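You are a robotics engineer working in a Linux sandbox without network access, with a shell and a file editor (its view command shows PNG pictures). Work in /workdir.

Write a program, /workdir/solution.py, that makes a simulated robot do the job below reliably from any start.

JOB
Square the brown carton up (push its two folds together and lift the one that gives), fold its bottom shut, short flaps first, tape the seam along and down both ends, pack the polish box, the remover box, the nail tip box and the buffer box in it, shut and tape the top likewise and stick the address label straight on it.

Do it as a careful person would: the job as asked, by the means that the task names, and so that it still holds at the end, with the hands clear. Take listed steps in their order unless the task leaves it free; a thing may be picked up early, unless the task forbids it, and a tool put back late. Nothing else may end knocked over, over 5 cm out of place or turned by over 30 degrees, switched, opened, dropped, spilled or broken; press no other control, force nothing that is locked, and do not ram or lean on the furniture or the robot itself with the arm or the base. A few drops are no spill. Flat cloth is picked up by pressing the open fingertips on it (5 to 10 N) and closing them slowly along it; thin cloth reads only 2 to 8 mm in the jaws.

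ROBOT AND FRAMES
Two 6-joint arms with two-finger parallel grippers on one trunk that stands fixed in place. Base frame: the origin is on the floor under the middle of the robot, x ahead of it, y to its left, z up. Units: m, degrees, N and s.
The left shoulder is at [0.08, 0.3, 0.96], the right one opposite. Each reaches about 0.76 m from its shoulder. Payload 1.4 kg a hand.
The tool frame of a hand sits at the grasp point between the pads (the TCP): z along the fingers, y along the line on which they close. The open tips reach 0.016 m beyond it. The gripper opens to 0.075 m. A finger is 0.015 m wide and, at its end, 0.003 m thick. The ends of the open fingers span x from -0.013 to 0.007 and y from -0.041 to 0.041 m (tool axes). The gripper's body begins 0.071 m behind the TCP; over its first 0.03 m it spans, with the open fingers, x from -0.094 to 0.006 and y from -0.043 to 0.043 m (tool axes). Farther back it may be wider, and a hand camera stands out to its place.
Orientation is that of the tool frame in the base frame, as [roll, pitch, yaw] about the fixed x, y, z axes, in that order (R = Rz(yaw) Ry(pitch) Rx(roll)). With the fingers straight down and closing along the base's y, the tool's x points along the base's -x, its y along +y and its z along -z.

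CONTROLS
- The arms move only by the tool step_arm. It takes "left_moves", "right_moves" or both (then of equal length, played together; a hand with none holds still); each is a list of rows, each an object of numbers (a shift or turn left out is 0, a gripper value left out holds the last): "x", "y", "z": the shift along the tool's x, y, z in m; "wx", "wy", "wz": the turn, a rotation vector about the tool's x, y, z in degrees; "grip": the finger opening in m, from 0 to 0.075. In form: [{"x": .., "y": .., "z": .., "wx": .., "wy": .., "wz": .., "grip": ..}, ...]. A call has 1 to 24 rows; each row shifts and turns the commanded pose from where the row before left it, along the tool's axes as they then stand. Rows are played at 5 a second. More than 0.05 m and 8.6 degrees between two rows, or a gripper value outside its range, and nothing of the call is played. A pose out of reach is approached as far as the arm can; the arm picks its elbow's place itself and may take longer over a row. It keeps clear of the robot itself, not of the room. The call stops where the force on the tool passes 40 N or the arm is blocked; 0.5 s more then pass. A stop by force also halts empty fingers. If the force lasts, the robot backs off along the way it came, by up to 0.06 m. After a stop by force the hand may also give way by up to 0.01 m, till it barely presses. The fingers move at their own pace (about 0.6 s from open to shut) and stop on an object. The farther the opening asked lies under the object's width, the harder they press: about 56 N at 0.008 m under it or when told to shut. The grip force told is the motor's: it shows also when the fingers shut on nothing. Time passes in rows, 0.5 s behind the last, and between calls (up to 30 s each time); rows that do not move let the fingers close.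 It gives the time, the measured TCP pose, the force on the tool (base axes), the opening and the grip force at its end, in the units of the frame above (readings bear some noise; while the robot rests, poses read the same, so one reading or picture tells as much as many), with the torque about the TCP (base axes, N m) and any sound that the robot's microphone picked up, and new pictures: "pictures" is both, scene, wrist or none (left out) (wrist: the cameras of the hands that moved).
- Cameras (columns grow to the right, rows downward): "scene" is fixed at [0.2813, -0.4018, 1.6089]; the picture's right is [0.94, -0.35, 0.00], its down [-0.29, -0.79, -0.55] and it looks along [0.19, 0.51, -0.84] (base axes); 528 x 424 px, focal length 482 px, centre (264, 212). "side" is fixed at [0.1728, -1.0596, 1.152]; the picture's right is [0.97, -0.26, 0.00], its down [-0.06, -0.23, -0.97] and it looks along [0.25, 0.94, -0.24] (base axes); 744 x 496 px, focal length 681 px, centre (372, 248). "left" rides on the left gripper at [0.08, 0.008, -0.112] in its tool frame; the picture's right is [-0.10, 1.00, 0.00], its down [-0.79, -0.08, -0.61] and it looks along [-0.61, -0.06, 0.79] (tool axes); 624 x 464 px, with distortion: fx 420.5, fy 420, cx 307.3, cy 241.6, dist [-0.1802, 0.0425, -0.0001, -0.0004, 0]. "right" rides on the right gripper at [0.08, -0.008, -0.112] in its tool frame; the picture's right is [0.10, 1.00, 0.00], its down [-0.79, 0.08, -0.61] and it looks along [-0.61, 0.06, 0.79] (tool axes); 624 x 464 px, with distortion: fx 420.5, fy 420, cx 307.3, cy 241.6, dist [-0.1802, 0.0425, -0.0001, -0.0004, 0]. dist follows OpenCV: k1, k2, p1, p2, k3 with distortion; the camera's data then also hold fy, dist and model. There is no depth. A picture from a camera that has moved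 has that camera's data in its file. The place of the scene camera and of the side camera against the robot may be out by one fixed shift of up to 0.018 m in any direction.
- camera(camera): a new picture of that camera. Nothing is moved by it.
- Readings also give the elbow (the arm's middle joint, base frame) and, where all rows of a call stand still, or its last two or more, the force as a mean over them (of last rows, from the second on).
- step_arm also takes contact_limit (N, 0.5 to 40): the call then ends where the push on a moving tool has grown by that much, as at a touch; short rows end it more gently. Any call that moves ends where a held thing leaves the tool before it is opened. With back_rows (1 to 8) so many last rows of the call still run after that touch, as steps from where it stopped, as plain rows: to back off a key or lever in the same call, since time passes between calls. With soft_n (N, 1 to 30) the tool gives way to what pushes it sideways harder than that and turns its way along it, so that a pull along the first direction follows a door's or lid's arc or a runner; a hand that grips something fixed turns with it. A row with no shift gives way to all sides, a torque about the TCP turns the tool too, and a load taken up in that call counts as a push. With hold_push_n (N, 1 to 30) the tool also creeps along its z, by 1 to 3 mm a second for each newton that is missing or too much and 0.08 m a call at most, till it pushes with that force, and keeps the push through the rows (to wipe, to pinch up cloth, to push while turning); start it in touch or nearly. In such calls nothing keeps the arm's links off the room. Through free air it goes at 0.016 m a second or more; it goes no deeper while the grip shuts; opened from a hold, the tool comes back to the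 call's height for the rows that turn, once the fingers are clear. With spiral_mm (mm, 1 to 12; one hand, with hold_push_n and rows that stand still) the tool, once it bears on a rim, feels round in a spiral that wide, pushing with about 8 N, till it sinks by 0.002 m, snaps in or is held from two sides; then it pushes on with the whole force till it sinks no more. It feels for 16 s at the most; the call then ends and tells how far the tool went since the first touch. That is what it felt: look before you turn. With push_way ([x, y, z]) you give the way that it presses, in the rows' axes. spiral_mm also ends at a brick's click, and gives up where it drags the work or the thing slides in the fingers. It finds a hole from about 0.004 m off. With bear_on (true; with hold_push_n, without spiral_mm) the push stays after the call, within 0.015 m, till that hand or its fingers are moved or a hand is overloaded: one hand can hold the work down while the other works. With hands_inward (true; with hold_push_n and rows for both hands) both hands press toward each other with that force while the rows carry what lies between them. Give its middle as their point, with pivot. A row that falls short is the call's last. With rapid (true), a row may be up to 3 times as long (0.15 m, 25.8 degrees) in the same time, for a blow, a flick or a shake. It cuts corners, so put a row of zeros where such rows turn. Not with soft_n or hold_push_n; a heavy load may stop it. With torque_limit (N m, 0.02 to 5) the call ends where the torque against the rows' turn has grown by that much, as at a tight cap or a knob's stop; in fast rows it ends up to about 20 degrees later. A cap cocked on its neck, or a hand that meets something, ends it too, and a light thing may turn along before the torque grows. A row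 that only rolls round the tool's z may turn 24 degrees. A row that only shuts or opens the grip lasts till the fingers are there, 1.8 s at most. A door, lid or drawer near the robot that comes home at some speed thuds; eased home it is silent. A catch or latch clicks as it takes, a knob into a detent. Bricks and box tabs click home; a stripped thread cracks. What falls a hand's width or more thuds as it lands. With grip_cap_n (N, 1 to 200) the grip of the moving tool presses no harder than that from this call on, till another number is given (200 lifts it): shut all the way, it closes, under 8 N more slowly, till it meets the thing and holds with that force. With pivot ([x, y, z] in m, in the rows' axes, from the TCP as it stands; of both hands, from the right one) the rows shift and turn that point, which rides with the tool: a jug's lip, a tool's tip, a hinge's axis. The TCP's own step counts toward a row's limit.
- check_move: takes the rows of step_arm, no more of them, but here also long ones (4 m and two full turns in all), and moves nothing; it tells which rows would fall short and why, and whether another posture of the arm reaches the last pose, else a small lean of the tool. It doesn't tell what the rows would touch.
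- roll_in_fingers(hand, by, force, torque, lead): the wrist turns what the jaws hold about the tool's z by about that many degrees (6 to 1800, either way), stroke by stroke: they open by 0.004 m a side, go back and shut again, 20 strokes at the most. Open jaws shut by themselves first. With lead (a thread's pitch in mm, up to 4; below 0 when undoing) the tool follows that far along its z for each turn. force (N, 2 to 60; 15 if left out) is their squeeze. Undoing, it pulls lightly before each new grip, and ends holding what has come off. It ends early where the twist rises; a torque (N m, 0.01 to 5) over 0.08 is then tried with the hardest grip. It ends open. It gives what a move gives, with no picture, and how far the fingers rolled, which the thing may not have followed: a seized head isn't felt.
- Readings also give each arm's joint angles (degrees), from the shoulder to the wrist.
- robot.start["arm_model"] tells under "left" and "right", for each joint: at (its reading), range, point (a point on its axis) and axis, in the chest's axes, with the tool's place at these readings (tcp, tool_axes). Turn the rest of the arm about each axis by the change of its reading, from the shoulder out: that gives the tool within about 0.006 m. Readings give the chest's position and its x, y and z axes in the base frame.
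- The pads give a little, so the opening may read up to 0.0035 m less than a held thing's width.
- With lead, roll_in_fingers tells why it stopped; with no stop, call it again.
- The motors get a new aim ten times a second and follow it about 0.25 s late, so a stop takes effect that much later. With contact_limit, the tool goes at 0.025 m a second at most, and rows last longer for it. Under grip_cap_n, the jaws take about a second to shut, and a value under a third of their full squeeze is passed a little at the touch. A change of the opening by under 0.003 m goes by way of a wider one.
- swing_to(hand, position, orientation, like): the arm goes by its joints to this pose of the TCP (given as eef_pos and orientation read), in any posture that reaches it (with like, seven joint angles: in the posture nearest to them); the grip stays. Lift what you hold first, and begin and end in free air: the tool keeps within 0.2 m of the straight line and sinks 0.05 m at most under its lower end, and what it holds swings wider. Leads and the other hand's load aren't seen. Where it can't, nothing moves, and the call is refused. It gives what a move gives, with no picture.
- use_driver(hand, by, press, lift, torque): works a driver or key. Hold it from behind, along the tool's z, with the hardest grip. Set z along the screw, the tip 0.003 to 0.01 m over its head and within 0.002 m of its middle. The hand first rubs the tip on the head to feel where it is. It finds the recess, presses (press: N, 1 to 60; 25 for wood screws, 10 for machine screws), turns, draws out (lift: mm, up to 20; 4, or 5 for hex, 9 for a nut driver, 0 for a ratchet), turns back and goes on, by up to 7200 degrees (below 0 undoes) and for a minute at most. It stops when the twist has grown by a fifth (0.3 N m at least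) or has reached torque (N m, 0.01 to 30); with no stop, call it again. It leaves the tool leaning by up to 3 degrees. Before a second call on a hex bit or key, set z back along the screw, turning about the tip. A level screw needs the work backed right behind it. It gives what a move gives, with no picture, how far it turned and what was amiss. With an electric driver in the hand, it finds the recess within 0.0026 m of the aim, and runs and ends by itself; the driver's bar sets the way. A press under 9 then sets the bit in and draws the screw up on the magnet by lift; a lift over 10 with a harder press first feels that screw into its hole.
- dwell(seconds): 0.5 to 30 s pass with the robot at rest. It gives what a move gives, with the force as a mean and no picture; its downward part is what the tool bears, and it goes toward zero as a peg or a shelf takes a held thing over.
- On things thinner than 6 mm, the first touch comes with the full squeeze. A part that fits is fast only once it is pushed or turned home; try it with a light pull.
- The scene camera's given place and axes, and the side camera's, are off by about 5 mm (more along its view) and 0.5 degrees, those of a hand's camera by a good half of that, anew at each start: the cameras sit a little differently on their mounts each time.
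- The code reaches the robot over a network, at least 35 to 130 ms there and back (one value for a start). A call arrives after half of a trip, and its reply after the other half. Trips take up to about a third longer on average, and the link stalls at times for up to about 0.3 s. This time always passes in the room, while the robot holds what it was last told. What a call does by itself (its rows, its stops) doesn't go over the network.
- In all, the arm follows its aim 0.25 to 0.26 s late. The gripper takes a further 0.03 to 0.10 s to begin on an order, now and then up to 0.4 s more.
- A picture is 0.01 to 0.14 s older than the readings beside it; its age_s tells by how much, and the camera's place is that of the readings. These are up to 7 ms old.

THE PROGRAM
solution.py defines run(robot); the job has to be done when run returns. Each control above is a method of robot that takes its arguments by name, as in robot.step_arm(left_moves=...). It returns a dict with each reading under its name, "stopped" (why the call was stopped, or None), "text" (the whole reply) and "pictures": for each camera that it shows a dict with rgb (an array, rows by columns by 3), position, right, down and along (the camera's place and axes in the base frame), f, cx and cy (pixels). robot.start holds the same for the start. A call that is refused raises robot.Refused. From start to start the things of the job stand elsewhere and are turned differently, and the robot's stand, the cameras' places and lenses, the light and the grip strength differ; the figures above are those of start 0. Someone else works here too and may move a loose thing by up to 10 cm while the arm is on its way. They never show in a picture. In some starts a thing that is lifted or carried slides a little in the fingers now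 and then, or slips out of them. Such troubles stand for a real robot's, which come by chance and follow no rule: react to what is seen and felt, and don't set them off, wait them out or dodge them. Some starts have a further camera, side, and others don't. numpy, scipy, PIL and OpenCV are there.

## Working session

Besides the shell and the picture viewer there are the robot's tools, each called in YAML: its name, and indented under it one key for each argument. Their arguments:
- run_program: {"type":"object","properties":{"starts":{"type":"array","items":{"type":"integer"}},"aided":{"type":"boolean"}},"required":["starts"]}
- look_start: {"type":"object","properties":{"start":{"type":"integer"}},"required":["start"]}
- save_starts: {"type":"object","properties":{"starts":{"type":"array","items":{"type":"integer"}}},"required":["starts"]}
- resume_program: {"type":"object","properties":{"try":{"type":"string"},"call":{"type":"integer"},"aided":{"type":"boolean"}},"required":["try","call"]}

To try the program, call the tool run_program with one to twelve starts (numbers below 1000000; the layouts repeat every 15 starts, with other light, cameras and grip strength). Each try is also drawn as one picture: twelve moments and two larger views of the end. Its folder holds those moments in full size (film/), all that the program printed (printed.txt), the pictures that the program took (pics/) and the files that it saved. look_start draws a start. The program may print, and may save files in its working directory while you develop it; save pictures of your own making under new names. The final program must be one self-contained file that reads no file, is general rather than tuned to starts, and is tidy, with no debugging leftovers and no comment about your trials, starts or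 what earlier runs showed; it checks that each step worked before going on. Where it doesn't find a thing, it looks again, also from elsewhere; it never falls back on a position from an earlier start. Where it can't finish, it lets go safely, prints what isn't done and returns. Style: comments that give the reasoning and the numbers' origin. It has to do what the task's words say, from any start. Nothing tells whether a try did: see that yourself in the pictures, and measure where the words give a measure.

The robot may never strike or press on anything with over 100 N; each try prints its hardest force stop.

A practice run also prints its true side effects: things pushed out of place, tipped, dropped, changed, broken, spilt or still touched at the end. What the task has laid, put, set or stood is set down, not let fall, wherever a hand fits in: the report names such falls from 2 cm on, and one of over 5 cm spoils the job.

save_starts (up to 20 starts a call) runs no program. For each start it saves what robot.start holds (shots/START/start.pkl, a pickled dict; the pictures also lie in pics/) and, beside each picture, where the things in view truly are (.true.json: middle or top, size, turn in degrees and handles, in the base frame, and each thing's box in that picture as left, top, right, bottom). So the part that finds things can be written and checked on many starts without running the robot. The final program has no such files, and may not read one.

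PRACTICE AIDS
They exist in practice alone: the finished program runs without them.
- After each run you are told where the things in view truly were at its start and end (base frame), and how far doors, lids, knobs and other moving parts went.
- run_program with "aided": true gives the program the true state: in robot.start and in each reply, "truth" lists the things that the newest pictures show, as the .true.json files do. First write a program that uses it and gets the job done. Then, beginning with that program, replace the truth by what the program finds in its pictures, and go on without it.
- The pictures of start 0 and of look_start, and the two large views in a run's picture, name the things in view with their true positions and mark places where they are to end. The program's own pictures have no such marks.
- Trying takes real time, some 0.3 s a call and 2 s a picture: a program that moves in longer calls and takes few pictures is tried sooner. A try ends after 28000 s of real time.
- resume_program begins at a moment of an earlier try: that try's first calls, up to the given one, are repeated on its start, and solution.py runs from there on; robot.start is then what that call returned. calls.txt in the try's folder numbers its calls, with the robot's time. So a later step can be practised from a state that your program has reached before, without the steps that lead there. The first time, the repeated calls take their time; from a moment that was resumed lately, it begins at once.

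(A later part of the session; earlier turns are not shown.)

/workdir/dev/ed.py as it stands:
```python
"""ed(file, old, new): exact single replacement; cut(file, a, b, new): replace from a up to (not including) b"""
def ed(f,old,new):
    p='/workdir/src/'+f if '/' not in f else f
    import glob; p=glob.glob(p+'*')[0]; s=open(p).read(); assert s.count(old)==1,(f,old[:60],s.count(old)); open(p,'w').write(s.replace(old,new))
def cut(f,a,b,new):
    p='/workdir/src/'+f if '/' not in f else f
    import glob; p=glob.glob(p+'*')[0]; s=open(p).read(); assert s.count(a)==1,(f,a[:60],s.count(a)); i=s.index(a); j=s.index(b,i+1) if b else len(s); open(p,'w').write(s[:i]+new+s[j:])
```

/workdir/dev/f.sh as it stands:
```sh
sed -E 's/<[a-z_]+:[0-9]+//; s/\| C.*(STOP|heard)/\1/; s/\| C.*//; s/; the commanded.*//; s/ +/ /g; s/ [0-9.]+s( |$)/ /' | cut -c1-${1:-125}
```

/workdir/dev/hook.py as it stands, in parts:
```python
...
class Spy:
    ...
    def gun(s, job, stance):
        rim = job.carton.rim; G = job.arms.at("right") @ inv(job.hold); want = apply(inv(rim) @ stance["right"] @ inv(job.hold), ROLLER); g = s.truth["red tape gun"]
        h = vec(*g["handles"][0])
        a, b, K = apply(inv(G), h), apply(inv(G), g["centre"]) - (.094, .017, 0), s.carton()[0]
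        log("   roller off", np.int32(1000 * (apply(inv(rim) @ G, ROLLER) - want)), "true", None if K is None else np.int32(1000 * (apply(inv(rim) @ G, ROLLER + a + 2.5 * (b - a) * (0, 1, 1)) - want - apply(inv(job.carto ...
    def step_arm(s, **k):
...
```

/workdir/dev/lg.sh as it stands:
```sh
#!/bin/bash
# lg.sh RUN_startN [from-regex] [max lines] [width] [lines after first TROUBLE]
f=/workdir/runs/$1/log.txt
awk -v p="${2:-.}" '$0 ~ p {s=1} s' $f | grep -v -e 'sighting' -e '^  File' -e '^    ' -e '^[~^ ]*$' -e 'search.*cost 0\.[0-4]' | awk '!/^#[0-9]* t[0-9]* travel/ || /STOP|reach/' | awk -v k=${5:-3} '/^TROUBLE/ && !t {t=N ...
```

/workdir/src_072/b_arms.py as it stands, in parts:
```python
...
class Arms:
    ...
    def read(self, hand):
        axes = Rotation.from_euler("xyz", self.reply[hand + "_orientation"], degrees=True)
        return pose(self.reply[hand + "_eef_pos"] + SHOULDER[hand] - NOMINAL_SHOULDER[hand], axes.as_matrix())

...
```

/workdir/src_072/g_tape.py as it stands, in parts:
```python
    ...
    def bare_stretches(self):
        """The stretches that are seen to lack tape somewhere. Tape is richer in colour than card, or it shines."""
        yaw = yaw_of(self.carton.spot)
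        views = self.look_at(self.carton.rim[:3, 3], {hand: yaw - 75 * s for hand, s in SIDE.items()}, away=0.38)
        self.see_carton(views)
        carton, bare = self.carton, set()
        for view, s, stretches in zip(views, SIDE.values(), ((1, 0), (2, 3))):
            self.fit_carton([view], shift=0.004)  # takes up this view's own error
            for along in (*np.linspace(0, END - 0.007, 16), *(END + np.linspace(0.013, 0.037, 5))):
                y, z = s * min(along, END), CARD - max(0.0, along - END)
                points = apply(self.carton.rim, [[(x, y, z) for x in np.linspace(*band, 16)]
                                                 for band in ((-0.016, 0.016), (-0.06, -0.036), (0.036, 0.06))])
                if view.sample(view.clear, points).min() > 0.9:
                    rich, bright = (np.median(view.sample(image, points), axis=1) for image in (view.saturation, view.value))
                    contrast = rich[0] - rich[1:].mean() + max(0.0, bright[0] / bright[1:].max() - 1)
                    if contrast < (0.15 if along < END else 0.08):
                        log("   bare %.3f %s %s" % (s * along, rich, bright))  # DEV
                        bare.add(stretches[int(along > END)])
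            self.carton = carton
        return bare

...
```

View /workdir/v/a.png

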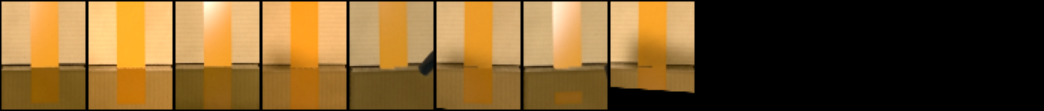

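```bash
cd /workdir; python3 - <<'E'
exec(open('/workdir/dev/ed.py').read())
ed('g_','contrast = rich[0] - rich[1:].mean() + max','contrast = abs(rich[0] - rich[1:].mean()) + max')
E
awk '/steady:/ {s=1} s' runs/075_start23/log.txt | awk '/put_gun_back/ {exit} 1' | grep -v '^   fit' | sed -E 's/ [bflr][BT]-?[0-9]+//g; s/<[a-z_]+:[0-9]+//; s/ t[0-9]+ / /; s/ e\[[^]]*\]//g; s/ w[0-9]+//g; s/ +/ /g; s/ p90 r-?0//' | paste -sd' ' | sed 's/ #/\n#/g; s/ true.*stale//; s/roller off/o/g; s/heard: //g' | sed -E 's/ true \[[^]]*\]//' | cut -c1-135 | head -42
```

```text
 search steady:1842 -0.066 -0.0562 -37.5 12.7 cost 0.06 0.7s  search steady:1842 0.0639 0.0486 -100 29.8 cost 0.59 1.9s
#217 steady:1844 L[.386 -.005 .942] F[1 -2 1] | C[.375 -.053 .864] y-14 
#218 follow:831 L[.334 -.084 1.032] F[1 0 0] | C[.375 -.053 .864] y-14 
#219 follow:832 L[.299 -.095 .946] F[0 0 1] 
#222 steady:1847 L[.296 -.086 .915] F[1 0 11] | C[.375 -.053 .864] y-14 left hand out of reach, approached as far as the arm can: row 1
#223 lay_tape:1869 R[.375 -.154 1.186] F[0 -1 -6] snap
#224 roll:1801 R[.375 -.156 1.175] F[1 1 -3]   o [ 1 -2 1] 
#225 roll:1801 R[.374 -.155 1.162] F[0 -1 0] rip  o [ 1 -4 0] 
#226 roll:1801 R[.374 -.155 1.161] F[-1 -2 4] rip  o [ 0 -7 -3] 
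#227 roll:1801 R[.38 -.133 1.161] F[0 -1 4] rip  o [ 2 -3 -3] 
#228 roll:1801 R[.384 -.113 1.161] F[-1 -2 4] rip  o [ 2 0 -2] 
#229 roll:1801 R[.387 -.094 1.162] F[0 -2 4] rip  o [ 1 -1 -2] 
#230 roll:1801 R[.392 -.075 1.162] F[-1 -1 4] | C[.375 -.053 .864] y-14 rip  o [ 2 0 -2] 
#231 roll:1801 R[.395 -.058 1.162] F[-1 -3 4] rip  o [ 1 -1 -2] 
#232 roll:1801 R[.393 -.032 1.147] F[1 1 -6] | C[.375 -.053 .864] y-13   o [-24 -1 -17] 
#233 roll:1808 R[.403 -.046 1.179] F[1 0 -5] | C[.375 -.053 .864] y-13 
#234 lay_tape:1873 R[.425 .039 1.161] F[-1 -3 -7] snap
#235 roll:1801 R[.428 .055 1.12 ] F[-1 -2 -6]   o [ 0 -2 2] 
#236 roll:1801 R[.425 .038 1.116] F[0 1 -5]   o [ 3 -14 -1] 
#237 roll:1801 R[.421 .024 1.114] F[2 3 -5] | C[.372 -.092 .864] y-24   o [ 6 -52 -2] 
#238 roll:1808 R[.43 .057 1.121] F[-1 -1 -5] 
#239 roll:1801 R[.436 .052 1.118] F[1 2 -3]   o [ 1 -4 1] 
#240 roll:1801 R[.428 .026 1.112] F[2 3 -3]   o [ 1 -49 -4] 
#241 roll:1808 R[.43 .058 1.121] F[-1 -3 -4] 
#242 roll:1801 R[.422 .058 1.119] F[1 2 -3]   o [2 0 2] 
#243 roll:1801 R[.413 .031 1.112] F[0 3 -2]   o [ 0 -45 -5] 
#244 roll:1808 R[.429 .056 1.121] F[0 -1 -5] 
#245 roll:1801 R[.446 .048 1.119] F[0 2 -3]   o [ 3 -4 1] 
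#246 roll:1801 R[.437 .023 1.111] F[1 2 -4]   o [ 0 -50 -6] 
#247 roll:1808 R[.43 .058 1.12 ] F[0 0 -2] 
#248 roll:1801 R[.412 .059 1.119] F[1 2 -4]   o [ 0 -1 1] 
#249 roll:1801 R[.406 .033 1.113] F[0 3 -3]   o [ 2 -44 -4] 
#250 roll:1808 R[.429 .057 1.12 ] F[-1 -2 -5] 
#251 lay_tape:1875 R[.336 -.306 1.174] F[-1 1 -5] 
#252 tape_seam:1884 L[.286 -.067 .894] F[0 0 -1] | C[.374 -.093 .864] y-24 
```

```bash
cd /workdir; grep -H 'out of reach' runs/075_start*/log.txt | sed -E 's/runs.075_start([0-9]+).log.txt:#[0-9]+ t[0-9]+ ([a-z_]+):[0-9]+(<[a-z_]+)?.* (left|right) hand out of reach, approached as far as the arm can: /\2\3 \4 /; s/rows? [0-9, to-]+//g' | cut -c1-110 | sort | uniq -c | sort -rn | head -12; for d in runs/075_start*; do echo -n "${d##*t}: "; grep -E '^#.* steady:[0-9]+<.*F\[' $d/log.txt | grep -oE 'F\[[^]]*[0-9][0-9]\]' | tr '\n' ' '; done; echo; dev/lg.sh 075_start27 '== stand_upright' 14 175 1 | tail -8
```

```text
      3 tip_over<turn_over right (: joint 3 at its end (1 is at the shoulder); short by .008
      2 tip_over<turn_over right (: joint 4 at its end (1 is at the shoulder); short by .0
      2 tip_over<turn_over right (: joint 3 at its end (1 is at the shoulder); short by .044
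      2 tip_over<turn_over right (: joint 3 at its end (1 is at the shoulder); short by .033
      2 tip_over<turn_over right (: joint 3 at its end (1 is at the shoulder); short by .03 
      2 tip_over<turn_over right (: joint 3 at its end (1 is at the shoulder); short by .019
      2 steady<lay_tape left (: the arm would meet the robot's body; short by .007 m an
      2 lay_flat<fold_long_flaps right (: joint 5 at its end (1 is at the shoulder); short by .004
      2 follow<travel right (: joint 4 at its end (1 is at the shoulder); short by .016
      2 follow<travel right (: joint 4 at its end (1 is at the shoulder); short by .013
      2 follow<travel right (: joint 4 at its end (1 is at the shoulder); short by .007
      1 travel<measure_hold right (: joint 4 at its end (1 is at the shoulder); short by .011
15: F[-1 1 17] F[0 2 16] 16: 18: F[0 -1 15] 20: F[0 1 15] F[0 2 14] F[-2 2 15] F[-2 1 14] F[-2 2 15] 21: F[-1 3 15] F[-1 2 16] F[-4 3 17] 22: 23: F[1 0 11] F[-1 1 13] F[-1 1 11] 25: F[0 -2 15] F[0 -1 14] 26: F[0 0 15] F[-2 2 16] 27: F[0 1 14] 29: F[-1 1 15] F[0 1 15] 
#204 follow:832 L[.415 .06 .904] w29 R[.363 -.203 .98 ] w31 | C[.35 -.07 .864] y-20 p90 w89 B90 
 fit57 fit_carton:929 card m0.99 .351 -.068 -19.6 4.8 3.1 true C[ .35 -.07 .864] y-20 p90 w89 B90
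#208 tip_over:1456 L[.412 .053 .895] e[3 10 11] w29 R[.375 -.195 .922] e[23 -6 115] w30 | C[.352 -.068 .864] y-19 p90 w89 B90 right hand out of reach, approached as far as the
#209 tip_over:1456 L[.412 .053 .895] e[5 16 10] w29 R[.372 -.194 .909] e[152 24 212] w31 | C[.354 -.067 .864] y-18 p90 w89 B90 right hand out of reach, approached as far as th
#210 tip_over:1456 L[.411 .053 .895] e[19 32 3] w29 R[.37 -.194 .905] e[208 19 266] w31 right hand out of reach, approached as far as the arm can: row 1 (row 1: joint 3 at its
#211 tip_over:1456 L[.411 .053 .895] e[19 32 3] w29 R[.365 -.195 .897] e[203 19 259] w31 right hand out of reach, approached as far as the arm can: row 1 (row 1: joint 3 at it
TROUBLE tip_over:1458 the carton is not between the fingers
#212 back_off:871 L[.414 .06 .894] e[2 7 0] w42 R[.366 -.196 .884] e[7 0 102] w43 right hand out of reach, approached as far as the arm can: row 2 (row 2: joint 3 at its end (
```

```bash
cd /workdir; wc -l src/*.py; cat src/a_geometry.py src/b_arms.py
```

```text
   280 src/a_geometry.py
   143 src/b_arms.py
   312 src/c_vision.py
   388 src/d_bench.py
   362 src/e_square.py
   149 src/f_close.py
   265 src/g_tape.py
   122 src/h_pack.py
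   167 src/i_label.py
    44 src/z_run.py
  2232 total
import math
import re

import cv2
import numpy as np
from scipy.optimize import least_squares, minimize
from scipy.spatial.transform import Rotation

# ---------------------------------------------------------------------------------------------
# Geometry. Lengths are in m, angles in degrees, forces in N; a pose is a 4 x 4 matrix.
# ---------------------------------------------------------------------------------------------

X, Y, UP = np.eye(3)
TABLE = 0.74  # height of the table top


def vec(*values):
    return np.array(values, float)


def unit(v):
    return np.asarray(v, float) / np.linalg.norm(v)


def sin(angle):
    return math.sin(math.radians(angle))


def cos(angle):
    return math.cos(math.radians(angle))


def atan(y, x):
    return math.degrees(math.atan2(y, x))


def wrap(angle, period=360.0):
    return (angle + period / 2) % period - period / 2


def turn(axis, angle):
    """Rotation matrix about a unit axis."""
    x, y, z = axis
    cross = np.array([[0, -z, y], [z, 0, -x], [-y, x, 0]])
    return np.eye(3) + sin(angle) * cross + (1 - cos(angle)) * cross @ cross


def pose(place=(0, 0, 0), axes=None):
    T = np.eye(4)
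    T[:3, 3] = place
    if axes is not None:
        T[:3, :3] = axes
    return T


def level(x, y, yaw, z=TABLE):
    """Pose of something that stands level at height z."""
    return pose((x, y, z), turn(UP, yaw))


def yaw_of(T):
    return atan(T[1, 0], T[0, 0])


def inv(T):
    return pose(-T[:3, :3].T @ T[:3, 3], T[:3, :3].T)


def apply(T, points):
    return np.asarray(points, float) @ T[:3, :3].T + T[:3, 3]


def shifted(T, shift):
    return pose(T[:3, 3] + shift, T[:3, :3])


def twist(A, B):
    """Rotation vector that takes pose A to pose B, in A's axes."""
    return Rotation.from_matrix(A[:3, :3].T @ B[:3, :3]).as_rotvec(degrees=True)


def spin(rotation_vector):
    return Rotation.from_rotvec(rotation_vector, degrees=True).as_matrix()


def distance(A, B):
    return float(np.linalg.norm(A[:3, 3] - B[:3, 3]))


def blend(A, B, share):
    return pose(A[:3, 3] + share * (B[:3, 3] - A[:3, 3]), A[:3, :3] @ spin(share * twist(A, B)))


def cuboid(x0, x1, y0, y1, z0, z1):
    """The eight corners of a block; corners 4, 2 and 1 lie along its edges from corner 0."""
    return np.array([(x, y, z) for x in (x0, x1) for y in (y0, y1) for z in (z0, z1)], float)


def drum(x, y, radius, z0, z1):
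    """Points round both rims of an upright cylinder."""
    return np.array([(x + radius * cos(a), y + radius * sin(a), z)
                     for a in range(0, 360, 20) for z in (z0, z1)])


def balls_of(points, radius=0.0):
    return np.column_stack([points, np.full(len(points), radius)])


class Blocks:
    """A set of cuboids that balls (x, y, z, radius) can be measured against all at once."""

    def __init__(self, cuboids):
        corners = np.array(cuboids)
        edges = corners[:, (4, 2, 1)] - corners[:, :1]
        self.middle = corners.mean(axis=1, keepdims=True)
        self.half = np.linalg.norm(edges, axis=2)[:, None] / 2
        self.axes = edges.transpose(0, 2, 1) / (2 * self.half)

    def gap(self, balls):
        out = np.abs((balls[:, :3] - self.middle) @ self.axes) - self.half
        return float((np.linalg.norm(np.maximum(out, 0), axis=2)
                      + np.minimum(out.max(axis=2), 0) - balls[:, 3]).min())


def apart(A, B):
    """Least gap between two sets of balls."""
    a, b = A[:, :3], B[:, :3]
    squared = (a * a).sum(axis=1)[:, None] + (b * b).sum(axis=1) - 2 * a @ b.T
    return float((np.sqrt(np.abs(squared)) - A[:, 3:] - B[:, 3]).min())


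def search(cost, *ranges):
    """The cheapest parameters within ranges of (preferred, low, high).

    Straying from the preferred values costs a little. It goes downhill from them, and where that
    ends dear, from the best of some random points and once more from the best end.
    """
    wish, low, high = np.array(ranges, float).T
    span = np.maximum(high - low, 1e-9)
    if cost(*wish) < 0.01:
        return wish

    def price(x):
        return cost(*np.clip(wish + x * span, low, high)) + 0.5 * x @ x

    samples = (np.random.default_rng(0).uniform(low, high, (25 * len(wish), len(wish))) - wish) / span
    simplex = 0.2 * np.eye(len(wish) + 1, len(wish), -1)
    best = None
    for x in (0 * wish, *sorted(samples, key=price)[:3], None):
        x = best.x if x is None else x
        found = minimize(price, x, method="Nelder-Mead", options={
            "initial_simplex": x - np.copysign(simplex, x), "maxfev": 45 * len(wish), "xatol": 0.02, "fatol": 0.01})
        best = found if best is None or found.fun < best.fun else best
        if best.fun < 0.6:
            break
    return np.clip(wish + best.x * span, low, high)


# ---------------------------------------------------------------------------------------------
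# The arms. Link lengths and joint ranges are those of robot.start["arm_model"].
# ---------------------------------------------------------------------------------------------

SIDE = {"left": 1.0, "right": -1.0}
OTHER = {"left": "right", "right": "left"}
NOMINAL_SHOULDER = {hand: vec(0.06, 0.3 * s, 0.96) for hand, s in SIDE.items()}  # on the first joint's axis
SHOULDER = dict(NOMINAL_SHOULDER)  # as calibrated
UPPER_ARM, FOREARM, WRIST_LINK, FOREARM_KINK = 0.264, 0.2523, 0.074, 13.75
FULL_STRETCH = 0.4996  # shoulder to wrist with the elbow at 43 degrees
WRIST = vec(-0.044, 0.0, -0.1662)  # where the last two axes meet, in the tool frame
TIP = vec(0.0, 0.0, 0.016)  # the middle of the fingers' ends
APEX = vec(0.007, 0.0, 0.016)  # their corner on the camera's side
HEEL = vec(-0.008, 0.0, 0.016)  # their other corner
# The joints are kept just short of their stops, and the elbow 0.017 short of straight:
# any nearer, its friction reads as a large force, and it may snap over.
LOWEST, HIGHEST = vec(-146, -86, 43, -86.5, 3.5, -116), vec(171, 116, 173, 86.5, 176.5, 116)
STIFFNESS = vec(330, 330, 330, 14.3, 14.3, 11.5)  # N m per radian that a joint lags its aim
PARKED = vec(-10, -10, 85, 70, 90, 0)  # joints that put the hand high up beside the work

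# Cross-sections of a finger from tip to carriage: tool z, tool x of its sloping edge, thickness.
# Its other edge is straight, at tool x = 0.007.
FINGER = ((0.016, -0.008, 0.003), (-0.018, -0.036, 0.007), (-0.04, -0.057, 0.015),
          (-0.065, -0.094, 0.021), (-0.082, -0.094, 0.021))
FINGER_POINTS = np.array([(x, y, z) for z, edge, thick in FINGER
                          for x in (0.007, edge / 2, edge) for y in (0, thick)])
GRIPPER_BODY = cuboid(-0.094, 0.006, -0.043, 0.043, -0.101, -0.068)
# Balls round the gripper's motor, the camera's stalk and the camera.
HAND_BALLS = np.array([(-0.044, 0, -0.115, 0.034), (-0.044, 0, -0.14, 0.033), (-0.044, 0, -0.166, 0.035),
                       (0.01, 0, -0.13, 0.007), (0.035, 0, -0.129, 0.007), (0.06, 0, -0.127, 0.007),
                       (0.093, 0, -0.125, 0.018)])
# The robot's own platform and the pole behind it.
STAND = [cuboid(-0.2, 0.167, -0.48, 0.48, 0.81, 0.872), cuboid(-0.1, 0.0, -0.05, 0.05, 0.8, 2.0)]


def hand_axes(heading, dip, roll=0.0):
    """Tool axes with the fingers along a heading, dip below level; unrolled, the camera is below."""
    return turn(UP, heading) @ turn(Y, 90 + dip) @ turn(UP, roll)


def tip_pose(place, axes, point=TIP):
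    """Tool pose that puts a point of the tool, by default the fingertips, at a place."""
    return pose(np.asarray(place, float) - axes @ point, axes)


def bearing(hand, point):
    """The heading from a hand's shoulder to a point."""
    return atan(*(point - SHOULDER[hand])[1::-1])


def joints_for(hand, T):
    """Joint angles for a tool pose. Beyond reach the elbow angle goes on falling, 1 degree a mm."""
    s = SIDE[hand]
    wrist = apply(T, WRIST) - SHOULDER[hand]
    azimuth = atan(wrist[1], wrist[0])
    x, _, z = T[:3, :3].T @ turn(UP, azimuth)  # the tool's axes in the arm's upright plane
    dip, side = atan(-z[2], z[0]), atan(z[1], math.hypot(z[0], z[2]))
    out = math.hypot(wrist[0], wrist[1]) - 0.02 - WRIST_LINK * cos(dip)
    up = wrist[2] + WRIST_LINK * sin(dip)
    stretch = math.hypot(out, up)
    reached = min(max(stretch, 0.03), FULL_STRETCH)
    bend = math.degrees(math.acos((reached ** 2 - UPPER_ARM ** 2 - FOREARM ** 2) / (2 * UPPER_ARM * FOREARM)))
    shoulder = atan(out, up) - atan(FOREARM * sin(bend), UPPER_ARM + FOREARM * cos(bend))
    elbow = bend + FOREARM_KINK
    roll = atan(x[1] / max(cos(side), 1e-6), -sin(dip) * x[0] - cos(dip) * x[2])
    return vec(-s * azimuth, shoulder, elbow - 1000 * max(0.0, stretch - reached),
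               wrap(dip + 90 - shoulder - elbow), 90 + s * side, -s * roll)


def chain(hand, q):
    """The tool pose for joint angles, with a point on each joint's axis and its direction."""
    s = SIDE[hand]
    T, points, axes = pose(SHOULDER[hand]), [], []
    for shift, axis, angle in (((0, 0, 0), -s * UP, q[0]), ((0.02, 0, 0), Y, q[1]),
                               ((0, 0, UPPER_ARM), Y, q[2] - FOREARM_KINK),
                               ((0, 0, FOREARM), Y, q[3] + FOREARM_KINK),
                               ((0, 0, WRIST_LINK), -s * X, q[4] - 90), ((0, 0, 0), -s * UP, q[5])):
        T = T @ pose(shift, turn(axis, angle))
        points.append(T[:3, 3])
        axes.append(T[:3, :3] @ axis)
    return T @ pose(-WRIST), np.array(points), np.array(axes)


def misplacement(hand, offset):
    """Readings with these joint offsets are still right about the tool's place in the usual posture.

    So the whole arm stands this far from where they have it.
    """
    usual = vec(0, 25, 80, 75, 90, 0)
    return (chain(hand, usual)[0] - chain(hand, usual + offset)[0])[:3, 3]


def posture(hand, T):
    """The joint angles within range that come nearest to a pose: to its place first, then to its axes."""
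    for _ in range(4):
        q = np.clip(joints_for(hand, T), LOWEST, HIGHEST)
        if np.all((LOWEST < q) & (q < HIGHEST)):
            break
        T = pose(T[:3, 3], chain(hand, q)[0][:3, :3])
    return q


def give(hand, q, force, point):
    """Degrees by which each soft joint lags its aim while a point of the tool exerts a force."""
    T, points, axes = chain(hand, q)
    return np.degrees((axes * np.cross(apply(T, point) - points, force)).sum(axis=1) / STIFFNESS)


def hand_parts(T, opening):
    """The two fingers and the gripper's body, each as points whose hull it is."""
    fingers = [(FINGER_POINTS + Y * opening / 2) * (1, s, 1) for s in (1, -1)]
    return [apply(T, part) for part in fingers + [GRIPPER_BODY]]


def arm_balls(hand, q):
    """Balls round all that lies behind the gripper's body, up to the shoulder."""
    T, p, axes = chain(hand, q)
    wrist_motor = p[4] - 0.06 * np.cross(axes[3], (p[4] - p[3]) / WRIST_LINK)
    kink = p[3] + turn(axes[2], FOREARM_KINK) @ (p[2] - p[3])
    links = [a + share * (b - a) for a, b in ((p[1], p[2]), (kink, p[3])) for share in (0.2, 0.4, 0.6, 0.8)]
    return np.vstack([np.column_stack([apply(T, HAND_BALLS[:, :3]), HAND_BALLS[:, 3]]),
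                      balls_of([wrist_motor, p[3]], 0.041), balls_of(links, 0.036), balls_of([p[2]], 0.05)])


def pushing(hand, T, force, point=TIP):
    """The aim beyond T with which the soft arm, held up at T, exerts a force there."""
    q = posture(hand, T)
    return chain(hand, q + give(hand, q, force, point))[0] if np.any(force) else T


class Trouble(Exception):
    """A step did not work."""


class Slip(Trouble):
    """A hand lost what it held."""


class Arms:
    """Moves the hands. A stance is a dict of true tool poses by hand; a hand left out holds still."""

    def __init__(self, robot):
        SHOULDER.update(NOMINAL_SHOULDER)
        self.robot, self.reply = robot, robot.start
        self.offset = {hand: np.zeros(6) for hand in SIDE}  # true less read joint angles
        self.aim = {hand: self.read(hand) for hand in SIDE}  # rows count from the last aim
        self.rips = 0  # how often tape was heard coming off its roll
        self.load = {}  # by hand: points round what it holds, their weight and where that acts

    def correct(self, hand, offset):
        shift = misplacement(hand, offset)
        self.offset[hand], self.aim[hand] = offset, shifted(self.aim[hand], shift)
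        SHOULDER[hand] = NOMINAL_SHOULDER[hand] + shift

    def read(self, hand):
        axes = Rotation.from_euler("xyz", self.reply[hand + "_orientation"], degrees=True)
        return pose(self.reply[hand + "_eef_pos"] + SHOULDER[hand] - NOMINAL_SHOULDER[hand], axes.as_matrix())

    def joints(self, hand):
        return joints_for(hand, self.read(hand)) + self.offset[hand]

    def at(self, hand):
        return chain(hand, self.joints(hand))[0]

    def tip(self, hand, frame):
        return apply(inv(frame) @ self.at(hand), TIP)

    def opening(self, hand):
        return self.reply[hand + "_gripper_width"]

    def order(self, hand, T):
        """The aim, as the robot reads poses, that brings the tool truly to T or as near as it can.

        An aim beyond reach would be cut short unseen, and later rows would count from elsewhere.
        """
        q = posture(hand, T)
        if hand in self.load:
            _, weight, middle = self.load[hand]
            q = q + give(hand, q, weight * UP, middle)
        return chain(hand, posture(hand, chain(hand, q - self.offset[hand])[0]))[0]

    def resting_aim(self, hand):
        """The aim with which a free hand would rest where it now is."""
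        _, weight, middle = self.load.get(hand, (None, 0.0, TIP))
        return pushing(hand, self.read(hand), weight * UP, middle)

    def move(self, *stances, speed=0.06, rest=0, grip=None):
        """Go straight from stance to stance, set the openings in grip and rest for some rows."""
        last = {hand: self.aim[hand] for stance in (*stances, grip or {}) for hand in stance}
        aims = []
        for stance in stances:
            goal = {**last, **{hand: self.order(hand, T) for hand, T in stance.items()}}
            aims += self.between(last, goal, speed)
            last = goal
        aims += [last] * rest
        while aims:
            aims = self.between({hand: self.aim[hand] for hand in last}, aims[0], 0.25) + aims[1:]
            aims = aims[self.play(aims[:24], grip or {}):]

    def settle(self, stance):
        """A free hand that rests far off its aim has lost count of that aim: count anew from where it is."""
        for hand, T in stance.items():
            aim = self.resting_aim(hand)
            if distance(aim, self.aim[hand]) > (0.02 if hand in self.load else 0.006):
                self.aim[hand] = aim
                self.move({hand: T}, rest=1)

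    @staticmethod
    def between(start, goal, speed):
        """One aim a row, at five rows a second and within a row's limits."""
        shift, angle = min(speed / 5, 0.049), min(2 + 30 * speed, 8.5)
        count = max(math.ceil(max(distance(start[hand], T) / shift,
                                  np.linalg.norm(twist(start[hand], T)) / angle, 1) - 1e-6)
                    for hand, T in goal.items())
        return [{hand: blend(start[hand], T, i / count) for hand, T in goal.items()}
                for i in range(1, count + 1)]

    def play(self, aims, grip):
        """Play one call's worth of aims; gives how many of them are done with."""
        moves, held = {}, {hand: self.opening(hand) for hand in aims[0] if hand not in grip}
        for hand in aims[0]:
            rows = []
            for aim in aims:
                step = [*(inv(self.aim[hand]) @ aim[hand])[:3, 3], *twist(self.aim[hand], aim[hand])]
                rows.append({key: round(float(value), 6)
                             for key, value in zip(("x", "y", "z", "wx", "wy", "wz"), step)})
                self.aim[hand] = aim[hand]
            if hand in grip:
                rows[0]["grip"] = float(grip[hand])
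            moves[hand + "_moves"] = rows
        self.reply = self.robot.step_arm(**moves)
        self.rips += len(re.findall(r"\brip\b", self.reply["text"]))
        why = self.reply["stopped"]
        for hand in aims[0]:
            if why:  # a stop resets the aim
                self.aim[hand] = self.read(hand)
            elif hand + " hand out of reach" in self.reply["text"]:  # the aim stayed behind
                self.aim[hand] = self.resting_aim(hand)
            if self.reply[hand + "_joint angles"][3] < LOWEST[2] - 18:
                self.unlock_elbow(hand)
        if not why:
            return len(aims)
        row = re.search(r"row (\d+)", why)
        if "held thing left" not in why or not row:
            raise Trouble(why)
        for hand, opening in held.items():
            if self.opening(hand) < opening - 0.006:
                self.load.pop(hand, None)
                raise Slip(why)
        return int(row.group(1))  # the fingers did not fall shut: only a flap slid off one of them

    def unlock_elbow(self, hand):
        """An elbow that has come straight does not come back by rows."""
        q = posture(hand, self.read(hand))
        T = chain(hand, q)[0]
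        self.reply = self.robot.swing_to(
            hand=hand, like=np.insert(q, 2, 0).tolist(),
            position=(T[:3, 3] - SHOULDER[hand] + NOMINAL_SHOULDER[hand]).tolist(),
            orientation=Rotation.from_matrix(T[:3, :3]).as_euler("xyz", degrees=True).tolist())
        self.aim[hand] = T

    def shut(self, *hands, force=200):
        """Shut the fingers with at most that force; gives the opening that the first hand comes to."""
        self.reply = self.robot.step_arm(grip_cap_n=force, **{hand + "_moves": [{"grip": 0.0}] * 4 for hand in hands})
        return self.opening(hands[0])
```

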